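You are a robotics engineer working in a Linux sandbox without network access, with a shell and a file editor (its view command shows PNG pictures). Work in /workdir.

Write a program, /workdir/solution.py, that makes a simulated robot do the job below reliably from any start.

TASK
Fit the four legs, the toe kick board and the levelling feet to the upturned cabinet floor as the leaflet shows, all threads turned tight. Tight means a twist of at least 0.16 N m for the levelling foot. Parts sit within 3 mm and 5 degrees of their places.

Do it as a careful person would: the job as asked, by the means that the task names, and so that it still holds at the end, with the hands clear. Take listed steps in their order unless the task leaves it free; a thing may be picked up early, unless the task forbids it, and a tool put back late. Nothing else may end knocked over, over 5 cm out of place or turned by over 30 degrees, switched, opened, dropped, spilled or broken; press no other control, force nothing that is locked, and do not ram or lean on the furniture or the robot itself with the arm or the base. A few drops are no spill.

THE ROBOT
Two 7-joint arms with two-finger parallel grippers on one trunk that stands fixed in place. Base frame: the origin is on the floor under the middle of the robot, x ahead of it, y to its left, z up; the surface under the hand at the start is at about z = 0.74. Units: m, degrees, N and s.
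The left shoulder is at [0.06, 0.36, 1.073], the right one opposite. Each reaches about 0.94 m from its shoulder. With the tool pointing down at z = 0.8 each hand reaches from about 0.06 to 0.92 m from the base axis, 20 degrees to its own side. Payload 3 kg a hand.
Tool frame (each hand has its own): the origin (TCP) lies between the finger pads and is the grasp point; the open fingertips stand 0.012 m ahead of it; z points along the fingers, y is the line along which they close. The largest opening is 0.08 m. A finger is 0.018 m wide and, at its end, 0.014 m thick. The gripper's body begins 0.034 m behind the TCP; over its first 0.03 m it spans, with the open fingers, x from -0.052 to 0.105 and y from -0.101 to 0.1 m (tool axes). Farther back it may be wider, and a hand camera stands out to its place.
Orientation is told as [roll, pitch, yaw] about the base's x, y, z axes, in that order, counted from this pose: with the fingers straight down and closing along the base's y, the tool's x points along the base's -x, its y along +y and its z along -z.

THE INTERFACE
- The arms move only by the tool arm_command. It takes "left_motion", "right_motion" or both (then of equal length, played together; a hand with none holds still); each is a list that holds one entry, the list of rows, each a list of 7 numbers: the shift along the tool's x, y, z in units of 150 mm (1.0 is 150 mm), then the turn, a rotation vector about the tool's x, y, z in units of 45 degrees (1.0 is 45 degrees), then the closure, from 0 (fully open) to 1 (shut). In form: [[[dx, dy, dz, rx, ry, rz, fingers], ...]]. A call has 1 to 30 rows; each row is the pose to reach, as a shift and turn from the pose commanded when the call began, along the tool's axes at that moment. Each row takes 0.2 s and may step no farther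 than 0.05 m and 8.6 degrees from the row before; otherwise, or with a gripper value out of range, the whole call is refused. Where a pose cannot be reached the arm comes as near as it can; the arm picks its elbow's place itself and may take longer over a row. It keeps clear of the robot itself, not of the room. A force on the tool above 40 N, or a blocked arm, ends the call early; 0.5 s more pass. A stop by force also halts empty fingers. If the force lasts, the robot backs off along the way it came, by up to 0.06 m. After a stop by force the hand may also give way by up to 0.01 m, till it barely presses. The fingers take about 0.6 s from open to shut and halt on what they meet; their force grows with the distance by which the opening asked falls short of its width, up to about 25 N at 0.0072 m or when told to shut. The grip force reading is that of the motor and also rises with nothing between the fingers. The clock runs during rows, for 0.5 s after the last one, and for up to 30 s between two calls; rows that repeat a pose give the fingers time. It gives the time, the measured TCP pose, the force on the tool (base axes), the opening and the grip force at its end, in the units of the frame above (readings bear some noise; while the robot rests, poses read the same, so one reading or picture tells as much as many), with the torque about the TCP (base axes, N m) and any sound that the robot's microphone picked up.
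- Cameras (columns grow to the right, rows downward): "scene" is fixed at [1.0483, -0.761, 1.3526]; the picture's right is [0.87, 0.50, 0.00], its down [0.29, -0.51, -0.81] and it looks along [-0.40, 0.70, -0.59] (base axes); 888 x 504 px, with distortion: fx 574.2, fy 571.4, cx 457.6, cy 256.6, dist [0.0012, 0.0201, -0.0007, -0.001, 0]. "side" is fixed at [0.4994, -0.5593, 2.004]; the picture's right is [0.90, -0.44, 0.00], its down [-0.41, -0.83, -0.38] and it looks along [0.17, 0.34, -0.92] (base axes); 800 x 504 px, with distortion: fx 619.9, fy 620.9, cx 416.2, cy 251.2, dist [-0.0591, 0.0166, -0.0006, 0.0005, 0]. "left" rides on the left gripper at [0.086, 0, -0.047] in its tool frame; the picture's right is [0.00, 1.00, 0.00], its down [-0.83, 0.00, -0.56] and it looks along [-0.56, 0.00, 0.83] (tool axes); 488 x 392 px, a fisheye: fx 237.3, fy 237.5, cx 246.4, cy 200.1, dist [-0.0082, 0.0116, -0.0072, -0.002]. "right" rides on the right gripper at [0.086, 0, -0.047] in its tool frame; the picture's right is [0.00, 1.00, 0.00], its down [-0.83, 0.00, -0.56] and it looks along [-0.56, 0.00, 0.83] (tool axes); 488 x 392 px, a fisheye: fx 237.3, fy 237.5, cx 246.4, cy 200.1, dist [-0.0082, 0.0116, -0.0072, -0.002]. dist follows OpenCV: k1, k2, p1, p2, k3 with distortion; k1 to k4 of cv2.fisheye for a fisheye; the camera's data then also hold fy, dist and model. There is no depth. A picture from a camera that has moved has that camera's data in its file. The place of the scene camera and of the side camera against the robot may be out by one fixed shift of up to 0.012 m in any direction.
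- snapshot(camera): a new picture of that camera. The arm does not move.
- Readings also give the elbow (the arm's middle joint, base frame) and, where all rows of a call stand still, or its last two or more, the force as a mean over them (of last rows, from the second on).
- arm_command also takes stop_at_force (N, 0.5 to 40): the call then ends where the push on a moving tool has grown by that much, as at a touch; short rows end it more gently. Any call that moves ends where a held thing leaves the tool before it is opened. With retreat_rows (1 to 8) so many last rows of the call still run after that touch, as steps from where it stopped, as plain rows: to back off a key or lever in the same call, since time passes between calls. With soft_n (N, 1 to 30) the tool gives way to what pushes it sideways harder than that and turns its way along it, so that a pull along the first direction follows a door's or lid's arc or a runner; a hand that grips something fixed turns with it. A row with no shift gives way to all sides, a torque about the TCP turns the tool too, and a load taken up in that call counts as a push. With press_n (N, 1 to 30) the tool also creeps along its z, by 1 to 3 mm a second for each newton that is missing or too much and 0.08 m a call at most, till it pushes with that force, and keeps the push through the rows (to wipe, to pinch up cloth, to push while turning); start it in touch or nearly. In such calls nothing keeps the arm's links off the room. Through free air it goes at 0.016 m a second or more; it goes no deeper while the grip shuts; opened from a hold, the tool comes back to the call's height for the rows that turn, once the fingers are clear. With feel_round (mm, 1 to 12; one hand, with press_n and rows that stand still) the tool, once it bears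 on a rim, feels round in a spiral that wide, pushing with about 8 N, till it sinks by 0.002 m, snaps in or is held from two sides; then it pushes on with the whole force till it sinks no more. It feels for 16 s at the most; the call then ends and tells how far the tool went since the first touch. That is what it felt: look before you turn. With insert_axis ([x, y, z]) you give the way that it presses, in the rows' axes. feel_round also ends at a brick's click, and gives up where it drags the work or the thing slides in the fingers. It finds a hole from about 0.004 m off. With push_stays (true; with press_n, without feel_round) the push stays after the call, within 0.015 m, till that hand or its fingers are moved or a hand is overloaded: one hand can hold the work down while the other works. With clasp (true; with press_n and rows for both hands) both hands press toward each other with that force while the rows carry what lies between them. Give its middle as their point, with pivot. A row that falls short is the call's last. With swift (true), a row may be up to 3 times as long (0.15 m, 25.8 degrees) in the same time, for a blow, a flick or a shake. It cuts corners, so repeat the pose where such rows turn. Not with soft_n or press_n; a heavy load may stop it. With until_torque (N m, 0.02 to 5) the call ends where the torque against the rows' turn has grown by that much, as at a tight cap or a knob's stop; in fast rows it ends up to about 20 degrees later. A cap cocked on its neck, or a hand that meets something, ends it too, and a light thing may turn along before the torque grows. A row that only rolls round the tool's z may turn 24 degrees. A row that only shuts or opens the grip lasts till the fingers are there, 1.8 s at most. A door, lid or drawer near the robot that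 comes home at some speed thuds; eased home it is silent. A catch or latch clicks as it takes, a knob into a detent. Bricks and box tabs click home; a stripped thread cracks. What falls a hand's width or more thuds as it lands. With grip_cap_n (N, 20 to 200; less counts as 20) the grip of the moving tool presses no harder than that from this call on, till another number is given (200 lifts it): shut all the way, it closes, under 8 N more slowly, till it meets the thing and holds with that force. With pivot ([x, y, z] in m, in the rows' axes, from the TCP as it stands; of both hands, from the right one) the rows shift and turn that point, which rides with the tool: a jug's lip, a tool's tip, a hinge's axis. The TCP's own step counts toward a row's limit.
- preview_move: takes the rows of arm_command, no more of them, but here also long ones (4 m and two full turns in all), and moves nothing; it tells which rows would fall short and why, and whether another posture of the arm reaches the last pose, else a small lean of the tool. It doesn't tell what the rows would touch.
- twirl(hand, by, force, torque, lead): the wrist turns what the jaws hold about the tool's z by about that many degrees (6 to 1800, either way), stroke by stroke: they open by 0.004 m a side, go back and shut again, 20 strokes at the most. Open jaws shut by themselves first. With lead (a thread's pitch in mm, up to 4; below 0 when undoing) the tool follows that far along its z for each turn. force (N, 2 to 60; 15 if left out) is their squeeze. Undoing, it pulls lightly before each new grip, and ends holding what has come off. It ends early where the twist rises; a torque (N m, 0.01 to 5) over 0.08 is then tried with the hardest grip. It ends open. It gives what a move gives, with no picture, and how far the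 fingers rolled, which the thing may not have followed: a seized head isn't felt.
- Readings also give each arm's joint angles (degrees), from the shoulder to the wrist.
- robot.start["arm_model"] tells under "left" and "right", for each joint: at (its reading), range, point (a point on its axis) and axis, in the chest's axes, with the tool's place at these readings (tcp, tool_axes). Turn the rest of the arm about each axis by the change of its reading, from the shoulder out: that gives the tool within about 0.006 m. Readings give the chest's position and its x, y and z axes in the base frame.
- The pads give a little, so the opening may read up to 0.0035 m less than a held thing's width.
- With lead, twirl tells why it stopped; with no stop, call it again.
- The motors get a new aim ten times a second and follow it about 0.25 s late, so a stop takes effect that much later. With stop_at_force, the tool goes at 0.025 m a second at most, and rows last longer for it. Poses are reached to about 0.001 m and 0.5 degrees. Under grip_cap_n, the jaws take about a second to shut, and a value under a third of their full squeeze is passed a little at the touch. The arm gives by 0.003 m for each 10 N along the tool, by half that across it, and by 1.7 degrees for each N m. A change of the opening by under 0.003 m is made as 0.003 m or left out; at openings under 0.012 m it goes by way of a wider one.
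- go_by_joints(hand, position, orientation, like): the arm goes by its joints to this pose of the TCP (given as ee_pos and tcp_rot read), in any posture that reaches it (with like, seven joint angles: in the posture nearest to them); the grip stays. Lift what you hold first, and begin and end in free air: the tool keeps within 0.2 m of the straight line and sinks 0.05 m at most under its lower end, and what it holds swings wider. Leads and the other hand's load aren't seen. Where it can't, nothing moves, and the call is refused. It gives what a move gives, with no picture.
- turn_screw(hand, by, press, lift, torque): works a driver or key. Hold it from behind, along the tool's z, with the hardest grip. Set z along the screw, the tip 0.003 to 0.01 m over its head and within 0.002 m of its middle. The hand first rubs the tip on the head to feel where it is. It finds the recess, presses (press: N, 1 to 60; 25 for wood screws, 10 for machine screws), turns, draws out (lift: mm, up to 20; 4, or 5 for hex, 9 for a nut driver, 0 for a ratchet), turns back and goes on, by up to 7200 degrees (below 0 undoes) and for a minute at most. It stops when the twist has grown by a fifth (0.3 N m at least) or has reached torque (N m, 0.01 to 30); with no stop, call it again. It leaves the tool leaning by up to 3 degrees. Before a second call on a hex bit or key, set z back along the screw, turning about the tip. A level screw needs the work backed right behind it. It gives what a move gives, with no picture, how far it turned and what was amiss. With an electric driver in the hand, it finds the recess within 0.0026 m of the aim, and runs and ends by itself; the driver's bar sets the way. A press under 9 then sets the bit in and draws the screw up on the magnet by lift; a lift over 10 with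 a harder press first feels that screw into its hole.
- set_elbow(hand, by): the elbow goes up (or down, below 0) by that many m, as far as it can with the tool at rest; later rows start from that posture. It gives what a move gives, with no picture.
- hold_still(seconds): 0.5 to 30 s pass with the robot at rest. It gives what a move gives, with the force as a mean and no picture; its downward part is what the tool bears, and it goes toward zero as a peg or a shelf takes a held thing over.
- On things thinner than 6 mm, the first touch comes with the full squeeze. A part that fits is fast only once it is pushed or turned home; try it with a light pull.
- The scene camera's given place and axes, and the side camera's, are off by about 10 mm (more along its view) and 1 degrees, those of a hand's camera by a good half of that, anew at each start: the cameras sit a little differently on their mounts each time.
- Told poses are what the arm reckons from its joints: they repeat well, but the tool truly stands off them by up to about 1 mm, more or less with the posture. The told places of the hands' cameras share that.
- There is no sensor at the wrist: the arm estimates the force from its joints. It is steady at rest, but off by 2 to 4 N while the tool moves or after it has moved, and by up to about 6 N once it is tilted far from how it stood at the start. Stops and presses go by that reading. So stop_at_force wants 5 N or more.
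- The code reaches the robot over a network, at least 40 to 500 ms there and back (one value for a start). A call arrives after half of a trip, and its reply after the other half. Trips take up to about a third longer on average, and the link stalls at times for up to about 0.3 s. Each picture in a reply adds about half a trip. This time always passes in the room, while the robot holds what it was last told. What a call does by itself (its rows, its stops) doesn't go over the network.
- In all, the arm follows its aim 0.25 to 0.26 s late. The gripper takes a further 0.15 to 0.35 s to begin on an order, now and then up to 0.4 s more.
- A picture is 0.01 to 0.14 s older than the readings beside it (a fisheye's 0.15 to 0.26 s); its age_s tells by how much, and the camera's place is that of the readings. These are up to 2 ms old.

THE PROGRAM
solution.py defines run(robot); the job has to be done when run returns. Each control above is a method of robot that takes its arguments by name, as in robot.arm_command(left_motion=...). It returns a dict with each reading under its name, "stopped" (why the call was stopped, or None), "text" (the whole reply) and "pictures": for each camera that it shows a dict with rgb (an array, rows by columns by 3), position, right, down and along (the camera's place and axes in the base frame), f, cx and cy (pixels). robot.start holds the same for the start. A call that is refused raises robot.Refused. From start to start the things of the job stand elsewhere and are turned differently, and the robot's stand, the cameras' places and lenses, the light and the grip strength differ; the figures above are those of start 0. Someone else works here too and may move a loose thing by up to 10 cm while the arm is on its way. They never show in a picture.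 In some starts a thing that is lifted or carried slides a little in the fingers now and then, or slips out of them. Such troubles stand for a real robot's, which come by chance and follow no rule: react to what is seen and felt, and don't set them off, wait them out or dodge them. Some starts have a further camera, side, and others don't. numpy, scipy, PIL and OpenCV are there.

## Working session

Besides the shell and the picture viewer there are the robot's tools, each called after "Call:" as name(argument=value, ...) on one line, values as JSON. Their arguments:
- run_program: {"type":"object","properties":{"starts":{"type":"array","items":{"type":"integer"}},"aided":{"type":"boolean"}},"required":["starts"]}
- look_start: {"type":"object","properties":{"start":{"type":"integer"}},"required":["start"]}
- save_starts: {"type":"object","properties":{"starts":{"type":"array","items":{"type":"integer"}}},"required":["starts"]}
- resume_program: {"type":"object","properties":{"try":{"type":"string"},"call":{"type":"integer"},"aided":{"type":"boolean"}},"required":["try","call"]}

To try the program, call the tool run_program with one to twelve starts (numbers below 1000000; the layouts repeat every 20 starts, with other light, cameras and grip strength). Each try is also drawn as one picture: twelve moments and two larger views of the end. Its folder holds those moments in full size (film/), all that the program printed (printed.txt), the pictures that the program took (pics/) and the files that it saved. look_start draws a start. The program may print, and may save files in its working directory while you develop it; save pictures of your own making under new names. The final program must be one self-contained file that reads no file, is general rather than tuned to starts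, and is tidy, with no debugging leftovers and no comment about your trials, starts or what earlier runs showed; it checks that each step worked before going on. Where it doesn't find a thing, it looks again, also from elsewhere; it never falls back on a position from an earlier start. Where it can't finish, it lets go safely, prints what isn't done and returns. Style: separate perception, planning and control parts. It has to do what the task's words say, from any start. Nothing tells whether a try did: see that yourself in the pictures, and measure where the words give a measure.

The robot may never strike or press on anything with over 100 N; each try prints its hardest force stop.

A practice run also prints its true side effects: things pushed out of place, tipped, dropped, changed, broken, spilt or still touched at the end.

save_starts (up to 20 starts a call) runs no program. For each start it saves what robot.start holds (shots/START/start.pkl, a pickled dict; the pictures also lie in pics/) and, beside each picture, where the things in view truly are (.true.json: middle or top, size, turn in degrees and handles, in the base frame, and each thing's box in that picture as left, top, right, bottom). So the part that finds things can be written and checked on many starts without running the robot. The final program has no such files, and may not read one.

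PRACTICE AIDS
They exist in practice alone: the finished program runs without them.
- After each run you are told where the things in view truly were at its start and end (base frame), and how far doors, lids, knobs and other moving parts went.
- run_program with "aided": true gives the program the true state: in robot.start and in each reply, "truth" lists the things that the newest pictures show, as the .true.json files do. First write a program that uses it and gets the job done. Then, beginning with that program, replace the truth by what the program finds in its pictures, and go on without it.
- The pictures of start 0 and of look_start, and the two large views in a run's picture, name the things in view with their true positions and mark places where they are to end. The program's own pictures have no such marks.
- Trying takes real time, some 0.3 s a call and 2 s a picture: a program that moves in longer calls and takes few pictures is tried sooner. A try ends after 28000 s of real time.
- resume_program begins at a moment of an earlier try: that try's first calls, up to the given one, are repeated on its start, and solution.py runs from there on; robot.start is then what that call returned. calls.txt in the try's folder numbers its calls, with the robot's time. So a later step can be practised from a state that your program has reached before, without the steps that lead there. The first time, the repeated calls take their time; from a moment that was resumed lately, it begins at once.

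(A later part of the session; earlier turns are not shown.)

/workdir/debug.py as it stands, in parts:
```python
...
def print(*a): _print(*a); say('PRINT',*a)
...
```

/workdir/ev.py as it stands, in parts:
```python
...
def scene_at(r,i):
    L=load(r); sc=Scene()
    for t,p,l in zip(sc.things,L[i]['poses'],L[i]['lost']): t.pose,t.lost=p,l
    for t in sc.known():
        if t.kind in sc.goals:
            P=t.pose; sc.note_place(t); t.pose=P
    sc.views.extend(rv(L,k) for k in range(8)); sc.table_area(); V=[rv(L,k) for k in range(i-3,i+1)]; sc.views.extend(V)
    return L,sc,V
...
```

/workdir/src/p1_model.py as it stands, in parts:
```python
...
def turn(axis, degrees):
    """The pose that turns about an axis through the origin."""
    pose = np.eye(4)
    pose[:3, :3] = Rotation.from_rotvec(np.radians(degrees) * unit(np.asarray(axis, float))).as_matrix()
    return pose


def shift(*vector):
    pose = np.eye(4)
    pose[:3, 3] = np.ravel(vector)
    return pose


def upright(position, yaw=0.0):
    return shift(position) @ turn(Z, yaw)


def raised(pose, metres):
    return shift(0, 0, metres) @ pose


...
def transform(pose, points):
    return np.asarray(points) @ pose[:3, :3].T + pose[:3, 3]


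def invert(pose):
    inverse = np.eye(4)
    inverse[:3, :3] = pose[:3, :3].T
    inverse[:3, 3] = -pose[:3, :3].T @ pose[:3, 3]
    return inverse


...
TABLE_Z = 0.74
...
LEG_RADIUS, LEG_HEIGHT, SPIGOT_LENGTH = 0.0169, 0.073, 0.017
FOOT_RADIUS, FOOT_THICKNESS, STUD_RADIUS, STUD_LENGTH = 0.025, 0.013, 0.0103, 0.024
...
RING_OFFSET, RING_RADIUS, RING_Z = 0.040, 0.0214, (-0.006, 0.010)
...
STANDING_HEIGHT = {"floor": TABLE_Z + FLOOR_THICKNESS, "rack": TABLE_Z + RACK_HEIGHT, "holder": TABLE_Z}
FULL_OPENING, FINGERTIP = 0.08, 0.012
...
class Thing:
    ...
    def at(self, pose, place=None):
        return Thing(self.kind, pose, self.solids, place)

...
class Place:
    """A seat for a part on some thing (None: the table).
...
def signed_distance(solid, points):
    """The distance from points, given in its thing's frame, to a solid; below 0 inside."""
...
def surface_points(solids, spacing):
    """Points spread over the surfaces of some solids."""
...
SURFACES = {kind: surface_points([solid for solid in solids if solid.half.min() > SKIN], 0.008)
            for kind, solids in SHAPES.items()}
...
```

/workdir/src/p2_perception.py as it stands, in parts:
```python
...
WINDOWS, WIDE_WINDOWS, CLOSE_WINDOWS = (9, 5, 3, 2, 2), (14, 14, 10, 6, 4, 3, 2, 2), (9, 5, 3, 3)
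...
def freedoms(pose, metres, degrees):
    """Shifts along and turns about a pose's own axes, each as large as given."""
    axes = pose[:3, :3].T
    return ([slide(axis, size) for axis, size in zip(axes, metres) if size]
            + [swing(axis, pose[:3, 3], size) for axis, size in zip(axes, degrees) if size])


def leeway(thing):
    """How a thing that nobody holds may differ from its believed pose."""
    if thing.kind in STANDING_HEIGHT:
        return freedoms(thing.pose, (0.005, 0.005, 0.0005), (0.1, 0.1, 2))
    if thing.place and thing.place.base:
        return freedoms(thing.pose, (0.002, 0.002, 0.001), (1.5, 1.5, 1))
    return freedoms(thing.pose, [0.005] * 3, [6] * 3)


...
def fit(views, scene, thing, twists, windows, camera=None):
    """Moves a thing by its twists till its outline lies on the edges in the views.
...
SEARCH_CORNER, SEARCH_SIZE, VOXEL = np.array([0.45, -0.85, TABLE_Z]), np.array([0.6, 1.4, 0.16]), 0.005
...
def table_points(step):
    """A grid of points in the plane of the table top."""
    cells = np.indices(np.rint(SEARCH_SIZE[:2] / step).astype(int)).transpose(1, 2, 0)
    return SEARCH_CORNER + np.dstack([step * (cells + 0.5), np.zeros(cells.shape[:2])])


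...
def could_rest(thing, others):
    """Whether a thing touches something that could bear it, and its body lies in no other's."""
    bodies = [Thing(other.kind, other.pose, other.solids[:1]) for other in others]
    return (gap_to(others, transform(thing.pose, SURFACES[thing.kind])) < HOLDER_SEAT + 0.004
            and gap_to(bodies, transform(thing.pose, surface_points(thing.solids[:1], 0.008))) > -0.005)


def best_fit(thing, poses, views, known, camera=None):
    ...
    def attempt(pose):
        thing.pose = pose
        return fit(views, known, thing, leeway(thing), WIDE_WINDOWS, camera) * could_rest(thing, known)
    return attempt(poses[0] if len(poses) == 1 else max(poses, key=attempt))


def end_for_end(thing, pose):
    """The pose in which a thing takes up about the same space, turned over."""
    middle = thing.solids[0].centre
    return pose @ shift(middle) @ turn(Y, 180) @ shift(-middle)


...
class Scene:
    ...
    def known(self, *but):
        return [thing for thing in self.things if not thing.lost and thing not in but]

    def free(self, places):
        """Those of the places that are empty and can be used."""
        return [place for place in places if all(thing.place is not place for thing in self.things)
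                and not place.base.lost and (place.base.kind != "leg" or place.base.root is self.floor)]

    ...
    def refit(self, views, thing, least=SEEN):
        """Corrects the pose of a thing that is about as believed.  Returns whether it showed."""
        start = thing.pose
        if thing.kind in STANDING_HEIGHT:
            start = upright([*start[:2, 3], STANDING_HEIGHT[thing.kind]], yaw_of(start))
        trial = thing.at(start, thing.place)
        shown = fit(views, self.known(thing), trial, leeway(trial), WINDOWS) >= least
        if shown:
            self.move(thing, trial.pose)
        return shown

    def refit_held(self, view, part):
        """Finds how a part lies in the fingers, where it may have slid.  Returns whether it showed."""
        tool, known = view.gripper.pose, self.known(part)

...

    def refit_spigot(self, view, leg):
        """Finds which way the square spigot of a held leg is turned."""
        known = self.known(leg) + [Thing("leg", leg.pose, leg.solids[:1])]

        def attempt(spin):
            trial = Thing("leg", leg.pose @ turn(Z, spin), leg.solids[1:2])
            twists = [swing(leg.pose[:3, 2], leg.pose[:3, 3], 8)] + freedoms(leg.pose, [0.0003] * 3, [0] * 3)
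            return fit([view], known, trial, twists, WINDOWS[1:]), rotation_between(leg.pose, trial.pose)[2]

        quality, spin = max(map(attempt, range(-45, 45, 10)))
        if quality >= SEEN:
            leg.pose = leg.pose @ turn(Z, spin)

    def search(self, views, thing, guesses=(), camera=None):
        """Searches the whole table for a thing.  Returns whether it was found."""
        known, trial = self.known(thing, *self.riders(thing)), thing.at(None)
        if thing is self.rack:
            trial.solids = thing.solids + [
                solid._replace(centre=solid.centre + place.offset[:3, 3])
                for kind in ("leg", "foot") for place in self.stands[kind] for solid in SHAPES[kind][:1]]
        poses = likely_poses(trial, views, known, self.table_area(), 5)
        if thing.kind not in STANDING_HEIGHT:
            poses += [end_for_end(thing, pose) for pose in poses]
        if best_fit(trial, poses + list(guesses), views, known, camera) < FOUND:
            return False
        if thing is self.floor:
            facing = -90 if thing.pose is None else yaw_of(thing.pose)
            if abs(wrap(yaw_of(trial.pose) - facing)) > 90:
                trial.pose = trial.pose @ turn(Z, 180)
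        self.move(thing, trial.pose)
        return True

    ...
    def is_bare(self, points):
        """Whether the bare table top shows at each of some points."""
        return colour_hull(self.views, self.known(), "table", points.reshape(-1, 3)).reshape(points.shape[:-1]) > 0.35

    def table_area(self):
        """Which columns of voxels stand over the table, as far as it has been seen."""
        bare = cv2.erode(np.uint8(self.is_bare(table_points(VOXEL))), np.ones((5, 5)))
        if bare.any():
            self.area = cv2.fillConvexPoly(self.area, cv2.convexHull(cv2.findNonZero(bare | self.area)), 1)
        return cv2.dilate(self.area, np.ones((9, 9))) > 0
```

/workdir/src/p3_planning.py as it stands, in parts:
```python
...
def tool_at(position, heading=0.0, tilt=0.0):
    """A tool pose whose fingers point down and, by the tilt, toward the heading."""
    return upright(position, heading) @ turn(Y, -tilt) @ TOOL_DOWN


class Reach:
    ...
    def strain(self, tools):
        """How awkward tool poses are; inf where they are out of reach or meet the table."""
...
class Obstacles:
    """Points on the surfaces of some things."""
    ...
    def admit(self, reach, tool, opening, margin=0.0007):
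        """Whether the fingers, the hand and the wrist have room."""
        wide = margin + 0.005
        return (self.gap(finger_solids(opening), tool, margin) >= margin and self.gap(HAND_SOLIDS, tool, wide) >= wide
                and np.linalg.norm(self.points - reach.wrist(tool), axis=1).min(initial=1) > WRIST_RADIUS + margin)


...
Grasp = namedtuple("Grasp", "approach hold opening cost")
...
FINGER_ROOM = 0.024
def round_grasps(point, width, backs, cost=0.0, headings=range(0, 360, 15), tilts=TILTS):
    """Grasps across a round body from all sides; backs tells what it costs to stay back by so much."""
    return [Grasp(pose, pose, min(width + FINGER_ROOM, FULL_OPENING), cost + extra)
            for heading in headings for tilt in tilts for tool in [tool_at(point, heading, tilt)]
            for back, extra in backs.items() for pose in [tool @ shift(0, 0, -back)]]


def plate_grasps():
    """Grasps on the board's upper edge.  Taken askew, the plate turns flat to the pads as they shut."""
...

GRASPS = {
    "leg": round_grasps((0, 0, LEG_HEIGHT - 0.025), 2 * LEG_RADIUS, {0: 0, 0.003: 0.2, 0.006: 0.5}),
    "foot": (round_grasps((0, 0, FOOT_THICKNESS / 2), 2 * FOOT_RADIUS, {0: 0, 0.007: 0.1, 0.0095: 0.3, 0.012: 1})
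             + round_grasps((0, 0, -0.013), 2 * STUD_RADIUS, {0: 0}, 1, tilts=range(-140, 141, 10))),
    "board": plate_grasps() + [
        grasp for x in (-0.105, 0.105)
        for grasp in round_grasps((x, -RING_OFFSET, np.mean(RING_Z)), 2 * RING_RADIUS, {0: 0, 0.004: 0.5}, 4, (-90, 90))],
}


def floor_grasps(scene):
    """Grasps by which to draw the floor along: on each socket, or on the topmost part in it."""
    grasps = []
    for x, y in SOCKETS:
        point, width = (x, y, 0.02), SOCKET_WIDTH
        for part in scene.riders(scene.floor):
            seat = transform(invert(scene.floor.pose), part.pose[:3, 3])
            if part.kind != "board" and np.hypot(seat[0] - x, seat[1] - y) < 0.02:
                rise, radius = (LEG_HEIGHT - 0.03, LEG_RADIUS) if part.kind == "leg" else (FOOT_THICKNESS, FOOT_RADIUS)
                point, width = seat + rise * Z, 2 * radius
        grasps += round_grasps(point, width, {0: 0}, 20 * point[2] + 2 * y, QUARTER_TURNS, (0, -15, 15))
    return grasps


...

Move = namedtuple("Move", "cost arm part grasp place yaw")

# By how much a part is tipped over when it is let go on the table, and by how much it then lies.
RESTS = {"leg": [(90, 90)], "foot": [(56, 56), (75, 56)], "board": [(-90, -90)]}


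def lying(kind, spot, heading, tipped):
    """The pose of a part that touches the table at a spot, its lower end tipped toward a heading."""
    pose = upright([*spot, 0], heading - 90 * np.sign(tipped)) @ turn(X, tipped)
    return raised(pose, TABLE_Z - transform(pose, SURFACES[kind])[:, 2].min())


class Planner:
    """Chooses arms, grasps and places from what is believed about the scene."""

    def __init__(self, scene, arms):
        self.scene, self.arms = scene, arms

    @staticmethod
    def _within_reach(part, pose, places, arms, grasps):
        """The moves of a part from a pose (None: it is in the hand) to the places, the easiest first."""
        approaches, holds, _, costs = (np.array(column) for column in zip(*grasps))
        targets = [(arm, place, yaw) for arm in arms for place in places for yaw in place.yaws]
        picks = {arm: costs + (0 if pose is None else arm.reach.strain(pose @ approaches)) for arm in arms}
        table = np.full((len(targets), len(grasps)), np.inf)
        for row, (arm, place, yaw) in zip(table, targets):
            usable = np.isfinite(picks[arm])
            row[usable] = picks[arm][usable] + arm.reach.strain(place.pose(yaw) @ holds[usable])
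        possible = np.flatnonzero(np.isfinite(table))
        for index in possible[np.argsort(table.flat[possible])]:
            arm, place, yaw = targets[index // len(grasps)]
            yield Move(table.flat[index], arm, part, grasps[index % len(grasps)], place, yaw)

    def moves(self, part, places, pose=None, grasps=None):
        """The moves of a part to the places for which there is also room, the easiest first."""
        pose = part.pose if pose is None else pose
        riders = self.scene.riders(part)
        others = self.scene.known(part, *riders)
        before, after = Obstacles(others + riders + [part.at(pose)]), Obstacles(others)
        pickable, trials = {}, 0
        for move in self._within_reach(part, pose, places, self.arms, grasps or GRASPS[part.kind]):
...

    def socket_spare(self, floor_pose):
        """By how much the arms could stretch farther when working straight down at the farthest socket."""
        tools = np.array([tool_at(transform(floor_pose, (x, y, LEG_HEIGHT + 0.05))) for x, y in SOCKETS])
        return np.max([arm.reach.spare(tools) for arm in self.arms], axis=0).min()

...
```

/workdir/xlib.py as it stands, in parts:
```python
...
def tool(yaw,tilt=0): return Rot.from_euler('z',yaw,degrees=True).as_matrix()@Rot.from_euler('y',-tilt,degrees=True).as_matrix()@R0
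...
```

```bash
cd /workdir && cat src/p5_job.py debug.py h_drop.py brief.sh ev.py dev.py
```

```text
# =============================================================================================
# The job
# =============================================================================================

HOVER = 0.055
TIGHTENING_TORQUE = 0.3
MOST_STEPS = 90
SEARCH_SPOTS = [(0.72, -0.2), (0.72, 0.1), (0.72, -0.5), (0.72, 0.35), (0.88, -0.3), (0.88, 0.2), (0.7, -0.7)]


class CannotGoOn(Exception):
    """The job cannot be finished."""


class Job:
    """The leaflet's steps: the legs, the board, the feet."""

    def __init__(self, robot):
        self.arms = [Arm(robot, "right"), Arm(robot, "left")]
        self.scene = scene = Scene()
        self.planner = Planner(scene, self.arms)
        self.stages = [scene.legs, [scene.board], scene.feet]
        self.working_place, self.tight, self.passed, self.redone = None, set(), set(), Counter()

    def do(self):
        """Takes one step after the other, each chosen from how things stand after the last."""
        for _ in range(MOST_STEPS):
            try:
                if not self.step():
                    return
            except Mishap as mishap:
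                print("Trying again:", mishap)
        raise CannotGoOn("too much went wrong")

    def step(self):
        """Does what is to be done next.  Returns False when there is nothing left."""
        scene = self.scene
        for arm in self.arms:
            self.free(arm)
        if self.working_place is None:
            self.survey()
        while scene.lost:
            self.find(min(scene.lost, key=scene.things.index))
        for parts in self.stages:
            loose = [part for part in parts if part.place not in scene.goals[part.kind]]
            slack = [part for part in parts if part.kind == "foot" and part not in self.tight]
            if (loose or slack) and not self.planner.is_handy(self.working_place.pose()):
                self.draw_floor()
            elif loose:
                self.passed -= set(parts)
                self.tight -= set(loose)
                self.carry(self.first_possible(self.planner.next_moves(loose)))
            elif slack:
                self.tighten(slack[0])
            elif not self.passed >= set(parts):
                self.inspect(parts)
            else:
                continue
            return True
        return False

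    def stand_clear(self):
        """Leaves both hands empty and away from the work."""
        for _ in range(3):
            try:
                for arm in self.arms:
                    self.free(arm)
                self.make_way()
                return
            except Mishap as mishap:
                print("While drawing back:", mishap)

    def left_to_do(self):
        """In words, what has not been done."""
        parts = [part for stage in self.stages for part in stage if part not in self.passed]
        return ", ".join(f"{count} x {kind}" for kind, count in Counter(part.kind for part in parts).items())

    # ---- Getting about

    def travel(self, arm, goal):
        """Takes an arm to a pose over whatever is in the way, the other arm being out of its way."""
        self.make_way(arm)
        self.pass_over(arm, goal)

    def pass_over(self, arm, goal):
        obstacles = Obstacles(self.scene.known(arm.load))
        if not obstacles.admit(arm.reach, goal, arm.opening):
            raise Mishap(f"there is no room where the {arm.name} hand was to go")
        crossing = route(arm.reach, arm.pose, goal, arm.opening, obstacles, arm.load)
        arm.follow([(crossing[:1], NEAR_STEP), (crossing, FREE_STEP), ([goal], NEAR_STEP)])

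    def make_way(self, arm=None):
        for other in self.arms:
            if other is not arm and distance(other.pose, other.reach.rest) > 0.02:
                self.pass_over(other, other.reach.rest)

    def nearest_arm(self, position):
        return max(self.arms, key=lambda arm: arm.reach.spare(tool_at([*position[:2], 0.9])))

    def first_possible(self, moves):
        """The first of some moves whose poses the arm says that it reaches."""
        for move in moves:
            arm = move.arm
            self.make_way(arm)
            pick, put = move.part.pose @ move.grasp.approach, move.place.pose(move.yaw) @ move.grasp.hold
            stops = [arm.pose, raised(pick, HOVER), pick, raised(put, move.place.depth + HOVER), put]
            if arm.can_follow([pose for a, b in zip(stops, stops[1:]) for pose in arm.reach.between(a, b, 6)[1:]]):
                return move
        raise CannotGoOn("a part lies where no hand can take it")

    # ---- Looking

    def look(self, arm):
        self.scene.views.append(arm.look())
        return self.scene.views[-1]

    def look_around(self, spot, arm=None):
        arm, views = arm or self.nearest_arm(spot), []
        arm.aim_opening(FULL_OPENING)
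        for pose in arm.reach.vantages(spot):
            self.travel(arm, pose)
            views.append(self.look(arm))
        return views

    def survey(self):
        """Finds out how each camera sits on its hand, and where everything is."""
        scene = self.scene
        views = [view for arm in self.arms for view in self.calibrate(arm)]
        for thing in (scene.rack, scene.board):
            if not scene.search(views, thing):
                self.find(thing)
        scene.take_stock(views, scene.legs)
        scene.take_stock(views, scene.feet)
        scene.holder.pose = scene.board.pose
        if not (scene.refit(views, scene.holder) or scene.search(views, scene.holder)):
            self.find(scene.holder)
        scene.note_place(scene.board)
        self.working_place = self.planner.working_place()
        if self.working_place is None:
            raise CannotGoOn("there is no room for the cabinet floor within reach")

    def calibrate(self, arm):
        floor = self.scene.floor
        for spot in ([] if floor.pose is None else [floor.pose[:2, 3]]) + SEARCH_SPOTS:
            views = self.look_around(spot, arm)
            if self.scene.search(views, floor, camera=arm.camera):
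                return views
        raise CannotGoOn("the cabinet floor is not to be seen")

    def find(self, thing):
        """Looks for a thing where it was last, then all over the table."""
        scene, spots = self.scene, list(SEARCH_SPOTS)
        guesses = [place.pose() for place in scene.free_places(thing.kind)]
        if thing.pose is not None:
            last = thing.pose[:2, 3]
            spots = [last] + sorted(spots, key=lambda spot: np.linalg.norm(spot - last))
            guesses.append(thing.pose)
        for spot in spots:
            views = self.look_around(spot)
            for other in (scene.floor, scene.rack):
                if other in scene.known(thing):
                    scene.refit(views, other, CLEARLY_SEEN)
            if not scene.search(views, thing, guesses):
                continue
            there = thing.pose[:2, 3]
            if np.linalg.norm(there - spot) < 0.08 or scene.search(self.look_around(there), thing, [thing.pose]):
                scene.note_place(thing)
                return
            thing.lose()
        raise CannotGoOn(f"a {thing.kind} is not to be found")

    def confirm(self, view, thing):
        """Corrects the poses of a thing and of what it sits on.  What isn't there counts as lost."""
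        root = thing.root
        root_shown = root is thing or self.scene.refit([view], root)
        if not self.scene.refit([view], thing):
            missing = thing if root_shown else root
            missing.lose()
            raise Mishap(f"the {missing.kind} is not where it was")

    def inspect(self, parts):
        """Looks at some parts from several sides.  What doesn't sit true is to be done again."""
        scene = self.scene
        views = self.look_around(scene.floor.pose[:2, 3])
        if not scene.refit(views, scene.floor):
            scene.floor.lose()
            return
        for part in parts:
            if not scene.refit(views, part):
                part.lose()
            elif scene.misfit(part) < 0.7 + 0.15 * self.redone[part]:
                self.passed.add(part)
            else:
                self.redone[part] += 1
                self.tight.discard(part)
                if part.kind != "foot":
                    part.place = None

    # ---- Taking and letting go

    def grasp(self, move):
        """Hovers over a thing, looks where it is now, goes down around it and shuts the fingers."""
        arm, part, approach = move.arm, move.part, move.grasp.approach
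        arm.aim_opening(move.grasp.opening)
        self.travel(arm, raised(part.pose @ approach, HOVER))
        for _ in range(3):
            before = part.pose
            self.confirm(self.look(arm), part)
            goal = part.pose @ approach
            arm.go(raised(goal, HOVER))
            if distance(before, part.pose) < 0.005:
                break
        arm.at_work = True
        there = arm.feel_toward([goal], 10) or arm.feel_toward([goal], 12) or distance(arm.pose, goal) < 0.004
        if not (there and arm.shut()):
            part.lose()
            raise Mishap(f"the fingers did not get round the {part.kind}")

    def let_go(self, arm):
        """Opens the fingers and draws back."""
        arm.release(min(arm.opening + FINGER_ROOM, FULL_OPENING))
        arm.go(raised(arm.pose, HOVER))
        arm.at_work = False

    def free(self, arm):
        """After a mishap: lowers what a hand still holds till it rests on something, and draws back."""
        if arm.load:
            arm.load.lose()
            arm.feel_toward([raised(arm.pose, TABLE_Z + FINGERTIP - arm.pose[2, 3])], 8)
        if arm.at_work:
            self.let_go(arm)

    # ---- The floor

    def draw_floor(self):
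        """Draws the floor to where the hands can work straight down at all four sockets."""
        floor = self.scene.floor
        move = self.first_possible(self.planner.moves(floor, [self.working_place], grasps=floor_grasps(self.scene)))
        arm = move.arm
        self.grasp(move)
        hold = invert(floor.pose) @ arm.pose
        arm.feel_toward([pose @ hold for pose in spaced([floor.pose, move.place.pose()], 0.01)], 25)
        self.scene.move(floor, arm.pose @ invert(hold))
        self.let_go(arm)
        self.confirm(self.look(arm), floor)

    # ---- Carrying a part to its place

    def carry(self, move):
        arm, part = move.arm, move.part
        self.grasp(move)
        depth = part.place.depth if part.place else 0.02
        square = move.grasp.approach is move.grasp.hold
        arm.take(part, invert(part.pose) @ arm.pose if square else move.grasp.hold)
        arm.go(raised(arm.pose, depth + 0.015), SLOW_STEP)
        self.check_hold(arm, self.look(arm), spigot=True)
        places = [move.place] + self.scene.free_places(part.kind)
        move = next(filter(None, (self.planner.placing(move, [place], arm.hold) for place in places)), None)
        if move is None:
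            raise Mishap(f"the {part.kind} cannot be put anywhere as it is held")
        if move.place.base:
            self.insert(move)
            self.let_go(arm)
            self.confirm(self.look(arm), part)
        else:
            self.travel(arm, raised(move.place.pose(move.yaw) @ arm.hold, 0.03))
            self.check_hold(arm, self.look(arm))
            arm.feel_toward([raised(move.place.pose(move.yaw) @ arm.hold, -0.001)], 8)
            self.let_go(arm)
            part.lose()

    def check_hold(self, arm, view, spigot=False):
        """Sees how the part lies in the fingers now."""
        part = arm.load
        if not self.scene.refit_held(view, part):
            arm.wait(0.5)
            raise Mishap(f"the {part.kind} does not lie in the fingers as it should")
        if spigot and part.kind == "leg":
            self.scene.refit_spigot(view, part)
        arm.hold = invert(part.pose) @ arm.pose

    def insert(self, move):
        """Lines a held part up over its place by sight and pushes it home."""
        arm, part, place = move.arm, move.part, move.place

        def above(height, veers=0):
            return raised(place.pose(move.yaw), height) @ np.linalg.matrix_power(place.veer, veers) @ arm.hold

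        def line_up(height):
            view = self.look(arm)
            self.check_hold(arm, view)
            self.confirm(view, place.base.root)
            if place.base.place:
                self.scene.refit([view], place.base, CLEARLY_SEEN)
            arm.go(above(height))

        def height():
            return part.pose[2, 3] - place.pose()[2, 3]

        def push(goal):
            return arm.feel_toward([goal], 10) or arm.feel_toward([goal], 14)

        self.travel(arm, above(place.depth + 0.03))
        line_up(place.depth + 0.006)
        for attempt in range(4):
            line_up(place.depth + 0.003)
            push(above(0.007))
            if attempt and height() > place.depth - 0.003:
                arm.feel_for_hole(12)
            if height() < place.depth - 0.003:
                push(above(0.007, 1 + attempt // 2))
                push(above(-0.002, 1 + attempt // 2))
            self.check_hold(arm, self.look(arm))
            if height() < 0.0012 + 0.001 * attempt:
                part.place = place
                return
            arm.go(above(place.depth + 0.006), SLOW_STEP)
        raise Mishap(f"the {part.kind} would not go in")

    # ---- Tightening

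    def tighten(self, foot):
        """Turns a foot till the twist rises, with the hand on the axis of the leg's socket."""
        arm = self.nearest_arm(foot.pose[:3, 3])

        def on_top():
            seat = self.scene.true_seat(foot)
            top = raised(seat, max(foot.pose[2, 3] - seat[2, 3], 0) + FOOT_THICKNESS)[:3, 3]
            return tool_at(top, arm.reach.heading(top))

        arm.aim_opening(2 * FOOT_RADIUS + FINGER_ROOM)
        self.travel(arm, raised(on_top(), 0.04))
        self.confirm(self.look(arm), foot)
        goal = on_top()
        arm.go(raised(goal, 0.02))
        arm.at_work = True
        if not (arm.feel_toward([goal], 10) or arm.feel_toward([goal], 12)):
            raise Mishap("the fingers did not get round the foot")
        for _ in range(3):
            if arm.twirl(720, TIGHTENING_TORQUE):
                self.tight.add(foot)
                break
        foot.pose = raised(foot.pose, self.scene.true_seat(foot)[2, 3] - foot.pose[2, 3])
        arm.go(raised(arm.pose, 0.04))
        arm.at_work = False
        self.confirm(self.look(arm), foot)


def run(robot):
    job = Job(robot)
    try:
        job.do()
    except CannotGoOn as reason:
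        print(f"Not done, since {reason}: {job.left_to_do()}")
    job.stand_clear()


# ======== development harness (not part of the final file)
import pickle as _pk, time as _time, traceback as _tb
np.set_printoptions(precision=1,suppress=True,linewidth=200)
_LOG=[]; _T=[0,None]; _JOB=[None]; _run=run
_OUT=open('out.txt','w'); _print=print
def say(*a): _print(f'{_T[0]:6.1f}',*a,file=_OUT,flush=True)
def print(*a): _print(*a); say('PRINT',*a)
_CEN={'floor':(0,0,.002),'leg':(0,0,.028),'foot':(0,0,-.0053),'board':(0,-.028,0)}
def err(th):
    if th.pose is None: return 'none'
    c=transform(th.pose,_CEN.get(th.kind,(0,0,0))); T=[t for t in _T[1] or [] if th.kind in t['name']]
    if not T: return f'{c*1e3} y{yaw_of(th.pose):.1f} t{tilt_of(th.pose):.1f}'
    t=min(T,key=lambda t:np.linalg.norm(c-t['centre']))
    return f"{c*1e3} err{(c-t['centre'])*1e3} y{yaw_of(th.pose):.1f}/{t['yaw']:.0f} t{tilt_of(th.pose):.1f}/{t['tilt']}"
class _R:
    def __init__(s,r): s.r=r; s.start=r.start; s.Refused=r.Refused; s.n=0
    def __getattr__(s,n):
        def f(**k):
            r=getattr(s.r,n)(**k); s.n+=1
            if 't' in r: _T[0]=r['t']
            if n=='snapshot': _T[1]=r.get('truth'); s.pic=r['pictures'][k['camera']]
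            ex=[x[:150] for x in r['text'].split('\n') if not x.startswith(('t:','left_','right_','chest','left joints','right joints','every row'))] if n!='snapshot' else []
            opt={a:b for a,b in k.items() if 'motion' not in a and a not in('camera','insert_axis')}
            h='left' if 'left_motion' in k or k.get('hand')=='left' else 'right'
            if ex or opt: say('   ',s.n,n,opt,r.get(h+'_ee_pos'),'F',r.get(h+'_ft_force'),'w',r.get(h+'_gripper_width'),[e.replace('the force on the tool changed by as much as was asked','FORCE')[:120 if 'FORCE' in e or 'as much' not in e else 38] for e in ex])
            return r
        return f
def _wrap(cls,name,after=None,before=None):
    f=getattr(cls,name)
    def g(*a,**k):
        if before: before(*a,**k)
        r=f(*a,**k)
        if after: after(r,*a,**k)
        return r
    setattr(cls,name,g)
_fit=fit; _Q=[]
def fit(*a,**k):
    r=_fit(*a,**k); _Q.append(r); return r
def _q():
    s=f'q{max(_Q,default=-1):.2f}/{len(_Q)}'; _Q.clear(); return s
def _look(v,arm):
    sc=_JOB[0].scene
    _LOG.append(dict(tag=str(len(_LOG)),h=arm.name,pic=arm.robot.pic,truth=_T[1],p=arm.pose[:3,3],R=arm.pose[:3,:3],w=arm.opening,t=_T[0],n=arm.robot.n,cam=arm.camera.pose,mount=arm.camera.mount,
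        poses=[t.pose for t in sc.things],lost=[t.lost for t in sc.things],load=sc.things.index(arm.load) if arm.load else None))
_wrap(Arm,'look',_look)
_wrap(Job,'__init__',lambda r,j,*a:_JOB.__setitem__(0,j))
_wrap(Scene,'refit',lambda r,s,v,th,*a:say(f'  v{len(_LOG)-1} refit',th.kind,r,_q(),err(th)))
_wrap(Scene,'refit_held',lambda r,s,v,p:say(f'  v{len(_LOG)-1} held',p.kind,r,_q(),err(p),'in tool',transform(invert(v.gripper.pose),p.pose[:3,3])*1e3))
_wrap(Scene,'refit_spigot',lambda r,s,v,p:say('  spigot',_q(),err(p)))
_wrap(Scene,'search',lambda r,s,v,p,g=(),camera=None:say(f'  v{len(_LOG)-1} search',p.kind,r,_q(),err(p),camera.pose[:3,3]*1e3 if camera else ''))
def _mv(j,m):
    a=m.part.pose@m.grasp.approach; b=m.place.pose(m.yaw)@m.grasp.hold
    say(f'MOVE call {m.arm.robot.n}',m.part.kind,m.arm.name,f'cost {m.cost:.2f}',a[:3,3]*1e3,f'tilt {angle_between(a[:3,2],-Z):.0f} roll {m.arm.reach.roll(a):.0f} ->',b[:3,3]*1e3,f'tilt {angle_between(b[:3,2],-Z):.0f} roll {m.arm.reach.roll(b):.0f}',m.place.base.kind if m.place.base else 'table')
_wrap(Job,'grasp',before=_mv); _wrap(Job,'tighten',before=lambda j,f:say('TIGHTEN')); _wrap(Job,'inspect',before=lambda j,f:say('INSPECT')); _wrap(Job,'find',before=lambda j,f:say('FIND',f.kind))
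_wrap(Scene,'misfit',lambda r,s,p:say('     misfit',round(r,2),(p.pose[:3,3]-s.true_seat(p)[:3,3])*1e3))
#HOOK
def run(robot):
    t=_time.process_time()
    try: _run(_R(robot))
    except Exception: say(_tb.format_exc()); raise
    finally:
        say('END cpu',round(_time.process_time()-t)); _pk.dump(_LOG,open('log.pkl','wb'))
import random as _rnd
_RNG=_rnd.Random(); _DROPS={'leg':4,'board':1,'foot':4}; _DONE=set(); _follow=Arm.follow
def _inject(arm,stretches):
    part=arm.load
    if part and part not in _DONE and _DROPS[part.kind]>0 and len(stretches)==3:
        _DONE.add(part); _DROPS[part.kind]-=1
        poses=[arm.pose]
        for w,st in stretches: poses+=spaced([poses[-1],*w],st)
        poses=poses[1:]; k=_RNG.randint(1,len(poses)-1); rows=(poses+poses[-1:]*3)[:k+2]
        while len(rows)>28: arm._command(rows[:10]); rows=rows[10:]
        m=arm._motion(rows)
        for r in m[arm.name+'_motion'][0][-3:]: r[6]=max(0,1-(arm.opening+.012)/.08)
        arm.load=None; arm._read(arm.robot.arm_command(**m)); arm.closure=r[6]
        part.pose=arm.pose@invert(arm.hold); part.lose(); say('INJECT',part.kind,k,len(poses),arm.pose[:3,3]*1e3)
        raise Mishap('injected drop')
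    _follow(arm,stretches)
Arm.follow=_inject
def _nt(j,f): j.tight.add(f); j.passed.add(f)
Job.tighten=_nt
#!/bin/bash
# brief.sh run  : key lines of a run's log
grep -E "MOVE|INJECT|PRINT|search|False|END|Error|misfit|PASS|WIPE" runs/$1/out.txt | tail -n +${2:-5} | sed 's/  */ /g; s/\[ /[/g; s/Trying again: //' | grep -v "injected drop" | cut -c1-${3:-150}
# search events from run logs: replay Scene.search offline
from dev import *
import re,sys
from dev import _CAMS
CEN={'floor':(0,0,.002),'leg':(0,0,.028),'foot':(0,0,-.0053),'board':(0,-.028,0)}
def events(runs):
    for r in runs:
        for l in open(glob.glob(f'runs/{r}/out.txt')[0]):
            m=re.search(r'v(\d+) search (leg|foot|board)',l)
            if m and int(m[1])>7: yield r,int(m[1]),m[2]
_L={}
def load(r):
    if r not in _L: _L.clear(); _CAMS.clear(); _L[r]=runlog(r)
    return _L[r]
def scene_at(r,i):
    L=load(r); sc=Scene()
    for t,p,l in zip(sc.things,L[i]['poses'],L[i]['lost']): t.pose,t.lost=p,l
    for t in sc.known():
        if t.kind in sc.goals:
            P=t.pose; sc.note_place(t); t.pose=P
    sc.views.extend(rv(L,k) for k in range(8)); sc.table_area(); V=[rv(L,k) for k in range(i-3,i+1)]; sc.views.extend(V)
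    return L,sc,V
def terr(L,i,th):
    T=[t for k in range(i-3,i+1) for t in L[k]['truth'] if th.kind in t['name']]; c=transform(th.pose,CEN[th.kind])
    t=min(T,key=lambda t:np.linalg.norm(c-t['centre']))
    return f"{np.round(c*1e3)} e{np.round((c-t['centre'])*1e3,1)} t{tilt_of(th.pose):.0f}/{t['tilt']}"
if __name__=='__main__':
    import dev
    Q=[]; f0=dev.fit
    def f(*a,**k): q=f0(*a,**k); Q.append(q); return q
    dev.fit=f
    for a in sys.argv[1:]:
        r,_,ids=a.partition(':')
        for r,i,kind in events([r]):
            if ids and str(i) not in ids.split(','): continue
            L,sc,V=scene_at(r,i); th=[t for t in sc.things if t.kind==kind and t.lost]
            if not th: continue
            th=th[0]; Q.clear(); t0=time.time(); ok=sc.search(V,th,[p.pose() for p in sc.free_places(kind)]+[th.pose])
            print(r,i,kind,ok,terr(L,i,th) if ok else '',np.round(sorted(set(np.round(Q,2)))[::-1][:6],2),f'{time.time()-t0:.0f}s',flush=True)
import glob,numpy as np,cv2,time
for f in sorted(glob.glob('/workdir/src/p*.py')): exec(compile(open(f).read(),f,'exec'))
import mont
from lg import *
np.set_printoptions(precision=2,suppress=True,linewidth=170)
def P4(p,R): T=shift(p); T[:3,:3]=R; return T
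def mkview(cams,e):
    if e['h'] not in cams: cams[e['h']]=HandCamera(e['pic'],P4(e['p'],e['R']))
    v=View(cams[e['h']],e['pic'],e['w']); v.rgb=e['pic']['rgb']; return v
def from_truth(T):
    out=[]
    for t in T:
        n=t['name']; c=np.array(t['centre']); P=upright(c,t['yaw'])
        if t['tilt']>20: continue
        if 'floor' in n: out.append(Thing('floor',P@shift(0,0,-.002)))
        if 'leg' in n: out.append(Thing('leg',P@shift(0,0,-.028)))
        if 'foot' in n: out.append(Thing('foot',P@shift(0,0,.0053)))
        if 'board' in n: out.append(Thing('board',P@shift(0,.028,0)))
    return out+[Thing('rack',upright([.76,.1,.77])),Thing('holder',upright([.76,-.5,.74]))]
def draw(v,scene,things=None,s=2,grip=False):
    im=cv2.resize((255*(v.rgb/255.)**.7).astype('uint8'),None,fx=s,fy=s,interpolation=cv2.INTER_CUBIC)[...,::-1].copy()
    for t in things or scene:
        e=visible_edges(v,t,scene)
        if not len(e.points): continue
        o,k=measure_edges(v,e,2)
        for u,g in zip(e.pixels,k&(abs(o)<1.3)): cv2.circle(im,tuple(int(x) for x in ((u+.5)*s-.5)*4),3,(0,255,255) if g else (0,0,255),-1,cv2.LINE_AA,2)
    if grip:
        for so in v.gripper.solids:
            P=outline(so,transform(invert(v.gripper.pose),v.pose[:3,3]),.002)[0]
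            for u in v.project(transform(v.gripper.pose,P)): cv2.circle(im,tuple(int(x) for x in u*s),1,(255,0,0),-1)
    return im

def calcams(s):
    import pickle
    C=pickle.load(open('/workdir/cal.pkl','rb'))[s]; D=pickle.load(open('/workdir/dims.pkl','rb'))[1]; cams={}
    for e in log(s):
        if e['h'] not in cams: cams[e['h']]=HandCamera(e['pic'],P4(e['p'],e['R'])); cams[e['h']].pose=D.get((s,e['h']),C[e['h']])
    return cams
import pickle
def runlog(r): return pickle.load(open(glob.glob(f'/workdir/runs/{r}*/log.pkl')[0],'rb'))
KINDS=['floor','rack','holder','board']+['leg']*4+['foot']*4
_CAMS={}
def rv(L,i):
    e=L[i]; key=(id(L),e['h'])
    if key not in _CAMS: _CAMS[key]=HandCamera(e['pic'],P4(e['p'],e['R']))
    c=_CAMS[key]; c.pose=[x for x in L if x['h']==e['h']][-1]['cam']
    v=View(c,e['pic'],e['w']); v.rgb=e['pic']['rgb']; return v
def rscene(L,i): return [Thing(k,p) for k,p in zip(KINDS,L[i]['poses'])]
def show(L,ids,out='pics/m.png',cols=3,s=1.2,grip=False,nxt=0):
    mont.montage([draw(rv(L,i),[t for t in rscene(L,min(i+nxt,len(L)-1)) if t.pose is not None],s=s,grip=grip) for i in ids],out,cols,1.0)
```

```bash
cd /workdir && cp -r src src_bak1 && python - <<'EOF'
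import re
p='src/p3_planning.py'; s=open(p).read()

a=s.index('GRASPS = {'); b=s.index('def floor_grasps')
s=s[:a]+'''GRASPS = {
    "leg": [grasp for below, cost in ((0.025, 0), (0.012, 0.7), (0.04, 0.7)) for grasp in round_grasps(
        (0, 0, LEG_HEIGHT - below), 2 * LEG_RADIUS, {0: 0, 0.003: 0.2, 0.006: 0.5, 0.01: 1.5}, cost)],
    "foot": (round_grasps((0, 0, FOOT_THICKNESS / 2), 2 * FOOT_RADIUS, {0: 0, 0.007: 0.1, 0.0095: 0.3, 0.012: 1})
             + round_grasps((0, 0, -0.013), 2 * STUD_RADIUS, {0: 0}, 1, tilts=range(-140, 141, 10))),
    "board": plate_grasps() + [grasp for x in (-0.105, 0.105) for grasp in round_grasps(
        (x, -RING_OFFSET, np.mean(RING_Z)), 2 * RING_RADIUS, {0: 0, 0.004: 0.5}, 4, (-90, 90))],
}
BODY_POINTS = {"leg": [(0, 0, 0.036), (0, 0, 0.018), (0, 0, 0.055)], "foot": [(0, 0, 0.002)],
               "board": [(x, -RING_OFFSET, 0.002) for x in (-0.105, 0.105)]}


def rough_grasps(part):
    """Grasps from above, however a part lies: good only for getting it out of a corner."""
    return [Grasp(pose, pose, FULL_OPENING, grasp.cost)
            for point in transform(part.pose, BODY_POINTS[part.kind])
            for grasp in round_grasps(point, 0, {0: 0, 0.004: 0.3, 0.008: 1}, tilts=range(-30, 31, 15))
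            for pose in [invert(part.pose) @ grasp.approach]
            if part.kind != "leg" or abs(pose[2, 1]) < 0.65]


'''+s[b:]

a=s.index('Move = namedtuple'); b=s.index('    def socket_spare')
s=s[:a]+'''Move = namedtuple("Move", "cost arm part grasp place yaw")
Drag = namedtuple("Drag", "arm part start end")
CRADLE_OPENING = 0.016

# How a part may be laid on the table: by how much it is tipped over when it is let go, how high
# above the table that is, and by how much it is tipped over when it has settled.
RESTS = {"leg": [(90, 0, 90)], "foot": [(56, 0, 56), (76, 0.008, 56), (80, 0.02, 56)],
         "board": [(-90, 0, -90), (-35, 0, -90), (-145, 0, -90)]}


def on_table(kind, spot, attitude):
    """The pose of a part that touches the table over a spot, turned as in another pose."""
    pose = shift(np.append(spot, 0) - attitude[:3, 3]) @ attitude
    return raised(pose, TABLE_Z - transform(pose, SURFACES[kind])[:, 2].min())


class Planner:
    """Chooses arms, grasps and places from what is believed about the scene."""

    def __init__(self, scene, arms):
        self.scene, self.arms = scene, arms
        self.failed_tools, self.openings = [], {}

    def _distrust(self, tools):
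        """What it costs to try again tool poses like those that did not work."""
        return sum(3.0 * (np.linalg.norm(tools[..., :3, 3] - failed[:3, 3], axis=-1) < 0.015)
                   * (np.sum(tools[..., :3, :3] * failed[:3, :3], axis=(-2, -1)) > 2.88)
                   for failed in self.failed_tools)

    def _within_reach(self, part, pose, places, arms, grasps):
        """The moves of a part from a pose (None: it is in the hand) to the places, the easiest first."""
        approaches, holds, _, costs = (np.array(column) for column in zip(*grasps))
        picks = dict.fromkeys(arms, costs)
        if pose is not None:
            tools = pose @ approaches
            picks = {arm: costs + arm.reach.strain(tools) + self._distrust(tools) for arm in arms}
        targets = [(arm, place, yaw) for arm in arms for place in places for yaw in place.yaws]
        table = np.full((len(targets), len(grasps)), np.inf)
        for row, (arm, place, yaw) in zip(table, targets):
            usable = np.isfinite(picks[arm])
            row[usable] = picks[arm][usable] + arm.reach.strain(place.pose(yaw) @ holds[usable])
        possible = np.flatnonzero(np.isfinite(table))
        for index in possible[np.argsort(table.flat[possible])]:
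            arm, place, yaw = targets[index // len(grasps)]
            yield Move(table.flat[index], arm, part, grasps[index % len(grasps)], place, yaw)

    def _opening(self, arm, tool, widest, obstacles):
        """How far the fingers can be open on their way down to a pose; None if there is no room."""
        key = arm, tool.tobytes()
        if key not in self.openings:
            self.openings[key] = next((opening for opening in (widest, widest - FINGER_ROOM / 2) if all(
                obstacles.admit(arm.reach, raised(tool, rise), opening) for rise in (0, 0.015, 0.03))), None)
        return self.openings[key]

    def moves(self, part, places, pose=None, grasps=None):
        """The moves of a part to the places for which there is also room, the easiest first."""
        pose = part.pose if pose is None else pose
        riders = self.scene.riders(part)
        others = self.scene.known(part, *riders)
        before, after = Obstacles(others + riders + [part.at(pose)]), Obstacles(others)
        trials = 0
        for move in self._within_reach(part, pose, places, self.arms, grasps or GRASPS[part.kind]):
            grasp = move.grasp
            opening = self._opening(move.arm, pose @ grasp.approach, grasp.opening, before)
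            if opening:
                if after.admit(move.arm.reach, move.place.pose(move.yaw) @ grasp.hold, grasp.opening):
                    yield move._replace(grasp=grasp._replace(opening=opening))
                trials += 1
                if trials > 600:
                    return

    def placing(self, arm, places):
        """The easiest way to take the part that an arm holds to the first of the places that allows one."""
        grasp = Grasp(arm.hold, arm.hold, min(arm.opening + FINGER_ROOM, FULL_OPENING), 0)
        obstacles = Obstacles(self.scene.known(arm.load))
        for place in places:
            for move in self._within_reach(arm.load, None, [place], [arm], [grasp]):
                if obstacles.admit(arm.reach, place.pose(move.yaw) @ arm.hold, grasp.opening):
                    return move
        return None

    def next_moves(self, parts):
        """Moves that bring one of the parts to a place in the work or nearer to that, the best first.

        Parts that lie about come first.  Parts and places are paired so that no part is left with a
        place that no arm can take it to.
        """
        def least_cost(part, place):
            moves = self._within_reach(part, part.pose, [place], self.arms, GRASPS[part.kind])
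            return next((move.cost for move in moves), 100)

        self.openings.clear()
        parts = sorted(parts, key=lambda part: (part.place is not None, part.pose[0, 3]))
        places = self.scene.free(self.scene.goals[parts[0].kind])
        rows, columns = linear_sum_assignment([[least_cost(part, place) for place in places] for part in parts])
        paired = {parts[row]: [places[column]] for row, column in zip(rows, columns)}
        for _, group in itertools.groupby(parts, lambda part: part.place is None):
            group = list(group)
            for part in group:
                yield from itertools.islice(self.moves(part, paired.get(part, places)), 4)
            for part in group:
                yield from itertools.islice(self.moves(part, places), 4)
            for part in group:
                yield from self.detours(part, places)

    def detours(self, part, places):
        """Moves that put a part in a stand or on the table so that it can be taken better from there."""
        stands = [stand for stand in self.scene.free(self.scene.stands[part.kind])
                  if any(self.moves(part, places, stand.pose()))]
        for stand in stands:
            yield from itertools.islice(self.moves(part, [stand]), 4)
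        spots = self.free_spots(part)
        for spot, turned, (tipped, height, settled) in itertools.product(spots, (0, -60, 60, 180), RESTS[part.kind]):
            facing = turn(Z, min((arm.reach.heading(spot) for arm in self.arms), key=abs) + turned - 90)
            release, rest = (on_table(part.kind, spot, facing @ turn(X, angle)) for angle in (tipped, settled))
            place = Place(None, raised(release, height), (0,) if part.kind == "board" else range(0, 360, 30))
            moves = list(itertools.islice(self.moves(part, [place]), 2)) if self.has_room(part, rest) else []
            if moves and any(self.moves(part, places + stands, rest)):
                yield from moves
        if part.place is None:
            yield from itertools.islice(self.moves(part, self.places_aside(part), grasps=rough_grasps(part)), 4)
            yield from self.drags(part)

    def free_spots(self, part):
        """Some spots on the table with much room around them, the handiest first."""
        points = table_points(0.01)
        bare = self.scene.is_bare(points) | (signed_distance(part.solids[0], transform(invert(part.pose), points)) < 0.04)
        room = 0.01 * cv2.distanceTransform(np.pad(np.uint8(bare), 1), cv2.DIST_L2, 3)[1:-1, 1:-1]
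        merit = (4 * np.minimum(room, 0.1) - points[..., 0] - np.linalg.norm(points - part.pose[:3, 3], axis=-1) / 2)
        spots = []
        for spot in points[room > 0.04][np.argsort(-merit[room > 0.04])][:, :2]:
            if len(spots) < 6 and all(np.linalg.norm(spot - other) > 0.1 for other in spots):
                spots.append(spot)
        return spots

    def has_room(self, part, pose):
        """Whether a part would lie clear of all else and well inside the table's edges."""
        return (self.scene.is_over_table(transform(pose, SURFACES[part.kind]))
                and Obstacles(self.scene.known(part)).gap(part.solids, pose) > 0.025)

    def places_aside(self, part):
        """Places on the table for a part that stays tipped as it is."""
        poses = [on_table(part.kind, spot, turn(Z, turned) @ part.pose)
                 for spot in self.free_spots(part) for turned in (0, -45, 45, -90, 90)]
        return [Place(None, pose) for pose in poses if self.has_room(part, pose)]

    def drags(self, part):
        """Ways to draw a part into the open with the fingertips pressed on top of it, the best first."""
        surface = transform(part.pose, surface_points(part.solids[:1], 0.004))
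        top = surface[surface[:, 2] > surface[:, 2].max() - 0.002].mean(axis=0)
        obstacles, walls = Obstacles(self.scene.known(part)), Obstacles(self.scene.known(part))
        walls.points = walls.points[walls.points[:, 2] > surface[:, 2].min() + 0.004]
        ways = {}
        for direction, length in itertools.product(range(0, 360, 30), (0.05, 0.03)):
            way = length * turn(Z, direction)[:3, 0]
            gaps = [walls.gap(part.solids, shift(share * way) @ part.pose) for share in (0, 0.25, 0.5, 1)]
            if min(gaps) > min(gaps[0], 0) - 0.001 and self.scene.is_over_table(surface + way):
                ways[gaps[-1]] = way
        for gap in sorted(ways, reverse=True):
            options = []
            for arm, heading, tilt in itertools.product(self.arms, range(0, 360, 15), (0, 20)):
                start = tool_at(top + FINGERTIP * Z, heading, tilt)
                tools = np.array([shift(share * ways[gap]) @ start for share in (0, 0.5, 1)])
                cost = arm.reach.strain(tools).max() + self._distrust(start) + abs(start[:3, 1] @ part.pose[:3, 2])
                if np.isfinite(cost) and all(obstacles.admit(arm.reach, tool, CRADLE_OPENING) for tool in tools):
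                    options.append((cost, Drag(arm, part, start, tools[-1])))
            yield from (drag for _, drag in sorted(options, key=lambda option: option[0])[:2])

'''+s[b:]
open(p,'w').write(s)

p='src/p2_perception.py'; s=open(p).read()
s=s.replace('''    return freedoms(thing.pose, [0.005] * 3, [6] * 3)
''','''    return freedoms(upright(thing.pose[:3, 3]), (0.003, 0.003, 0.0005), (0.7, 0.7, 4))
''')
s=s.replace('''        thing.pose = pose
        return fit(views, known, thing, leeway(thing), WIDE_WINDOWS, camera) * could_rest(thing, known)''','''        thing.pose = pose
        twists = leeway(thing) if thing.kind in STANDING_HEIGHT else freedoms(pose, [0.005] * 3, [6] * 3)
        return fit(views, known, thing, twists, WIDE_WINDOWS, camera) * could_rest(thing, known)''')
s=s.replace('''def end_for_end(thing, pose):
    """The pose in which a thing takes up about the same space, turned over."""
    middle = thing.solids[0].centre
    return pose @ shift(middle) @ turn(Y, 180) @ shift(-middle)
''','''def turned_over(thing, pose):
    """The other poses in which a thing's body takes up the same space."""
    body = thing.solids[0]
    return [pose @ shift(body.centre) @ turn(axis, 180) @ shift(-body.centre)
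            for axis in ([Y] if body.round else [X, Y, Z])]
''')
s=s.replace("poses += [end_for_end(thing, pose) for pose in poses]","poses += [other for pose in poses for other in turned_over(thing, pose)]")
s=s.replace('''    def refit_spigot(self, view, leg):
        """Finds which way the square spigot of a held leg is turned."""''','''    def refit_spigot(self, views, leg):
        """Finds which way the square spigot of a leg is turned."""''')
s=s.replace("return fit([view], known, trial, twists, WINDOWS[1:]), rotation","return fit(views, known, trial, twists, WINDOWS[1:]), rotation")
s=s.replace('''        self.move(thing, trial.pose)
        return True

    def take_stock''','''        self.move(thing, trial.pose)
        if thing.kind == "leg":
            self.refit_spigot(views, thing)
        return True

    def take_stock''')
s=s.replace('''    def table_area(self):''','''    def is_over_table(self, points):
        """Whether points lie well inside the edges of the table top, as far as it has been seen."""
        inner = np.pad(cv2.erode(self.area, np.ones((11, 11)), borderValue=0), 1)
        cells = np.clip(((points - SEARCH_CORNER)[:, :2] / VOXEL + 1).astype(int), 0, np.array(inner.shape) - 1)
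        return inner[cells[:, 0], cells[:, 1]].all()

    def table_area(self):''')
open(p,'w').write(s)
EOF
cat t3.py; cat > t12.py <<'EOF'
from ev import *
L,sc,V=scene_at('019_start4',int(sys.argv[1]))
a=sc.area; P=table_points(VOXEL); print(P[a>0].min(0),P[a>0].max(0))
b=sc.is_bare(P)
cv2.imwrite('pics/m.png',cv2.resize(np.uint8(a*100+b*150),None,fx=3,fy=3,interpolation=0)[::-1,::-1])
EOF
python t12.py 14; ls runs
```

```text
from dev import *
class A:
    def __init__(s,y): s.reach=Reach(np.array([.06,y,1.073])); s.name='left' if y>0 else 'right'
def show(m):
    a=m.part.pose@m.grasp.approach; b=m.place.pose(m.yaw)@m.grasp.hold
    print(m.part.kind,m.arm.name,f'cost {m.cost:.2f}',a[:3,3]*1e3,f'tilt {angle_between(a[:3,2],-Z):.0f} roll {m.arm.reach.roll(a):.0f} ->',b[:3,3]*1e3,f'tilt {angle_between(b[:3,2],-Z):.0f} roll {m.arm.reach.roll(b):.0f}',m.place.base.kind if m.place.base else 'table',f'{time.time()-t0:.1f}s',flush=True)
import pickle
class R: start=pickle.load(open('shots/0/start.pkl','rb'))
def mkjob():
    j=Job(R); sc=j.scene; sc.floor.pose=upright([.773,-.177,.758],-110); sc.rack.pose=upright([.76,.1,.77]); sc.holder.pose=upright([.76,-.5,.74],180)
    for ps in(sc.legs,sc.feet,[sc.board]):
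        for p,pl in zip(ps,sc.stands[ps[0].kind]): p.pose,p.place=pl.pose(),pl
    return j,sc
t0=time.time()
if __name__=='__main__':
    j,sc=mkjob(); r=j.arms[0].reach
    print([round(float(r.roll(tool_at([.7,-.36,.9],h)))) for h in(0,30,90,-90)],[round(yaw_of(p@TOOL_DOWN)) for p in r.between(tool_at([.7,-.36,.9],-100),tool_at([.7,-.36,.9],170),7)])
    w=j.planner.working_place(); print(w.pose()[:3,3],time.time()-t0)
    show(next(j.planner.moves(sc.floor,[w],grasps=floor_grasps(sc)))); sc.floor.pose=w.pose()
    for ps in(sc.legs,[sc.board],sc.feet):
        G=j.goals[ps[0].kind]
        while [p for p in ps if p.place not in G]:
            m=next(j.planner.next_moves([p for p in ps if p.place not in G],[g for g in G if not sc.occupant(g)])); show(m)
            a=raised(m.part.pose@m.grasp.approach,m.part.place.depth+.015); rt=route(m.arm.reach,a,raised(m.place.pose(m.yaw)@m.grasp.hold,m.place.depth+.03),.04,Obstacles(sc.known(m.part)),m.part.at(a@invert(m.grasp.hold))); print('    height',rt[0][0][2,3].round(3))
            m.part.pose,m.part.place=m.place.pose(m.yaw),m.place
[ 0.56 -0.85  0.74] [1.05 0.55 0.74]
002_start11
003_start0
004_start0
005_start0
006_start0
007_start0
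008_start0
009_start0
010_start1
010_start2
010_start3
010_start4
010_start5
010_start6
011_start10
011_start14
011_start15
011_start18
011_start19
011_start26
011_start7
011_start9
012_start3
013_start3
014_start1
014_start2
015_start2
016_start2
017_start2
018_start2
019_start4
019_start5
019_start6
```

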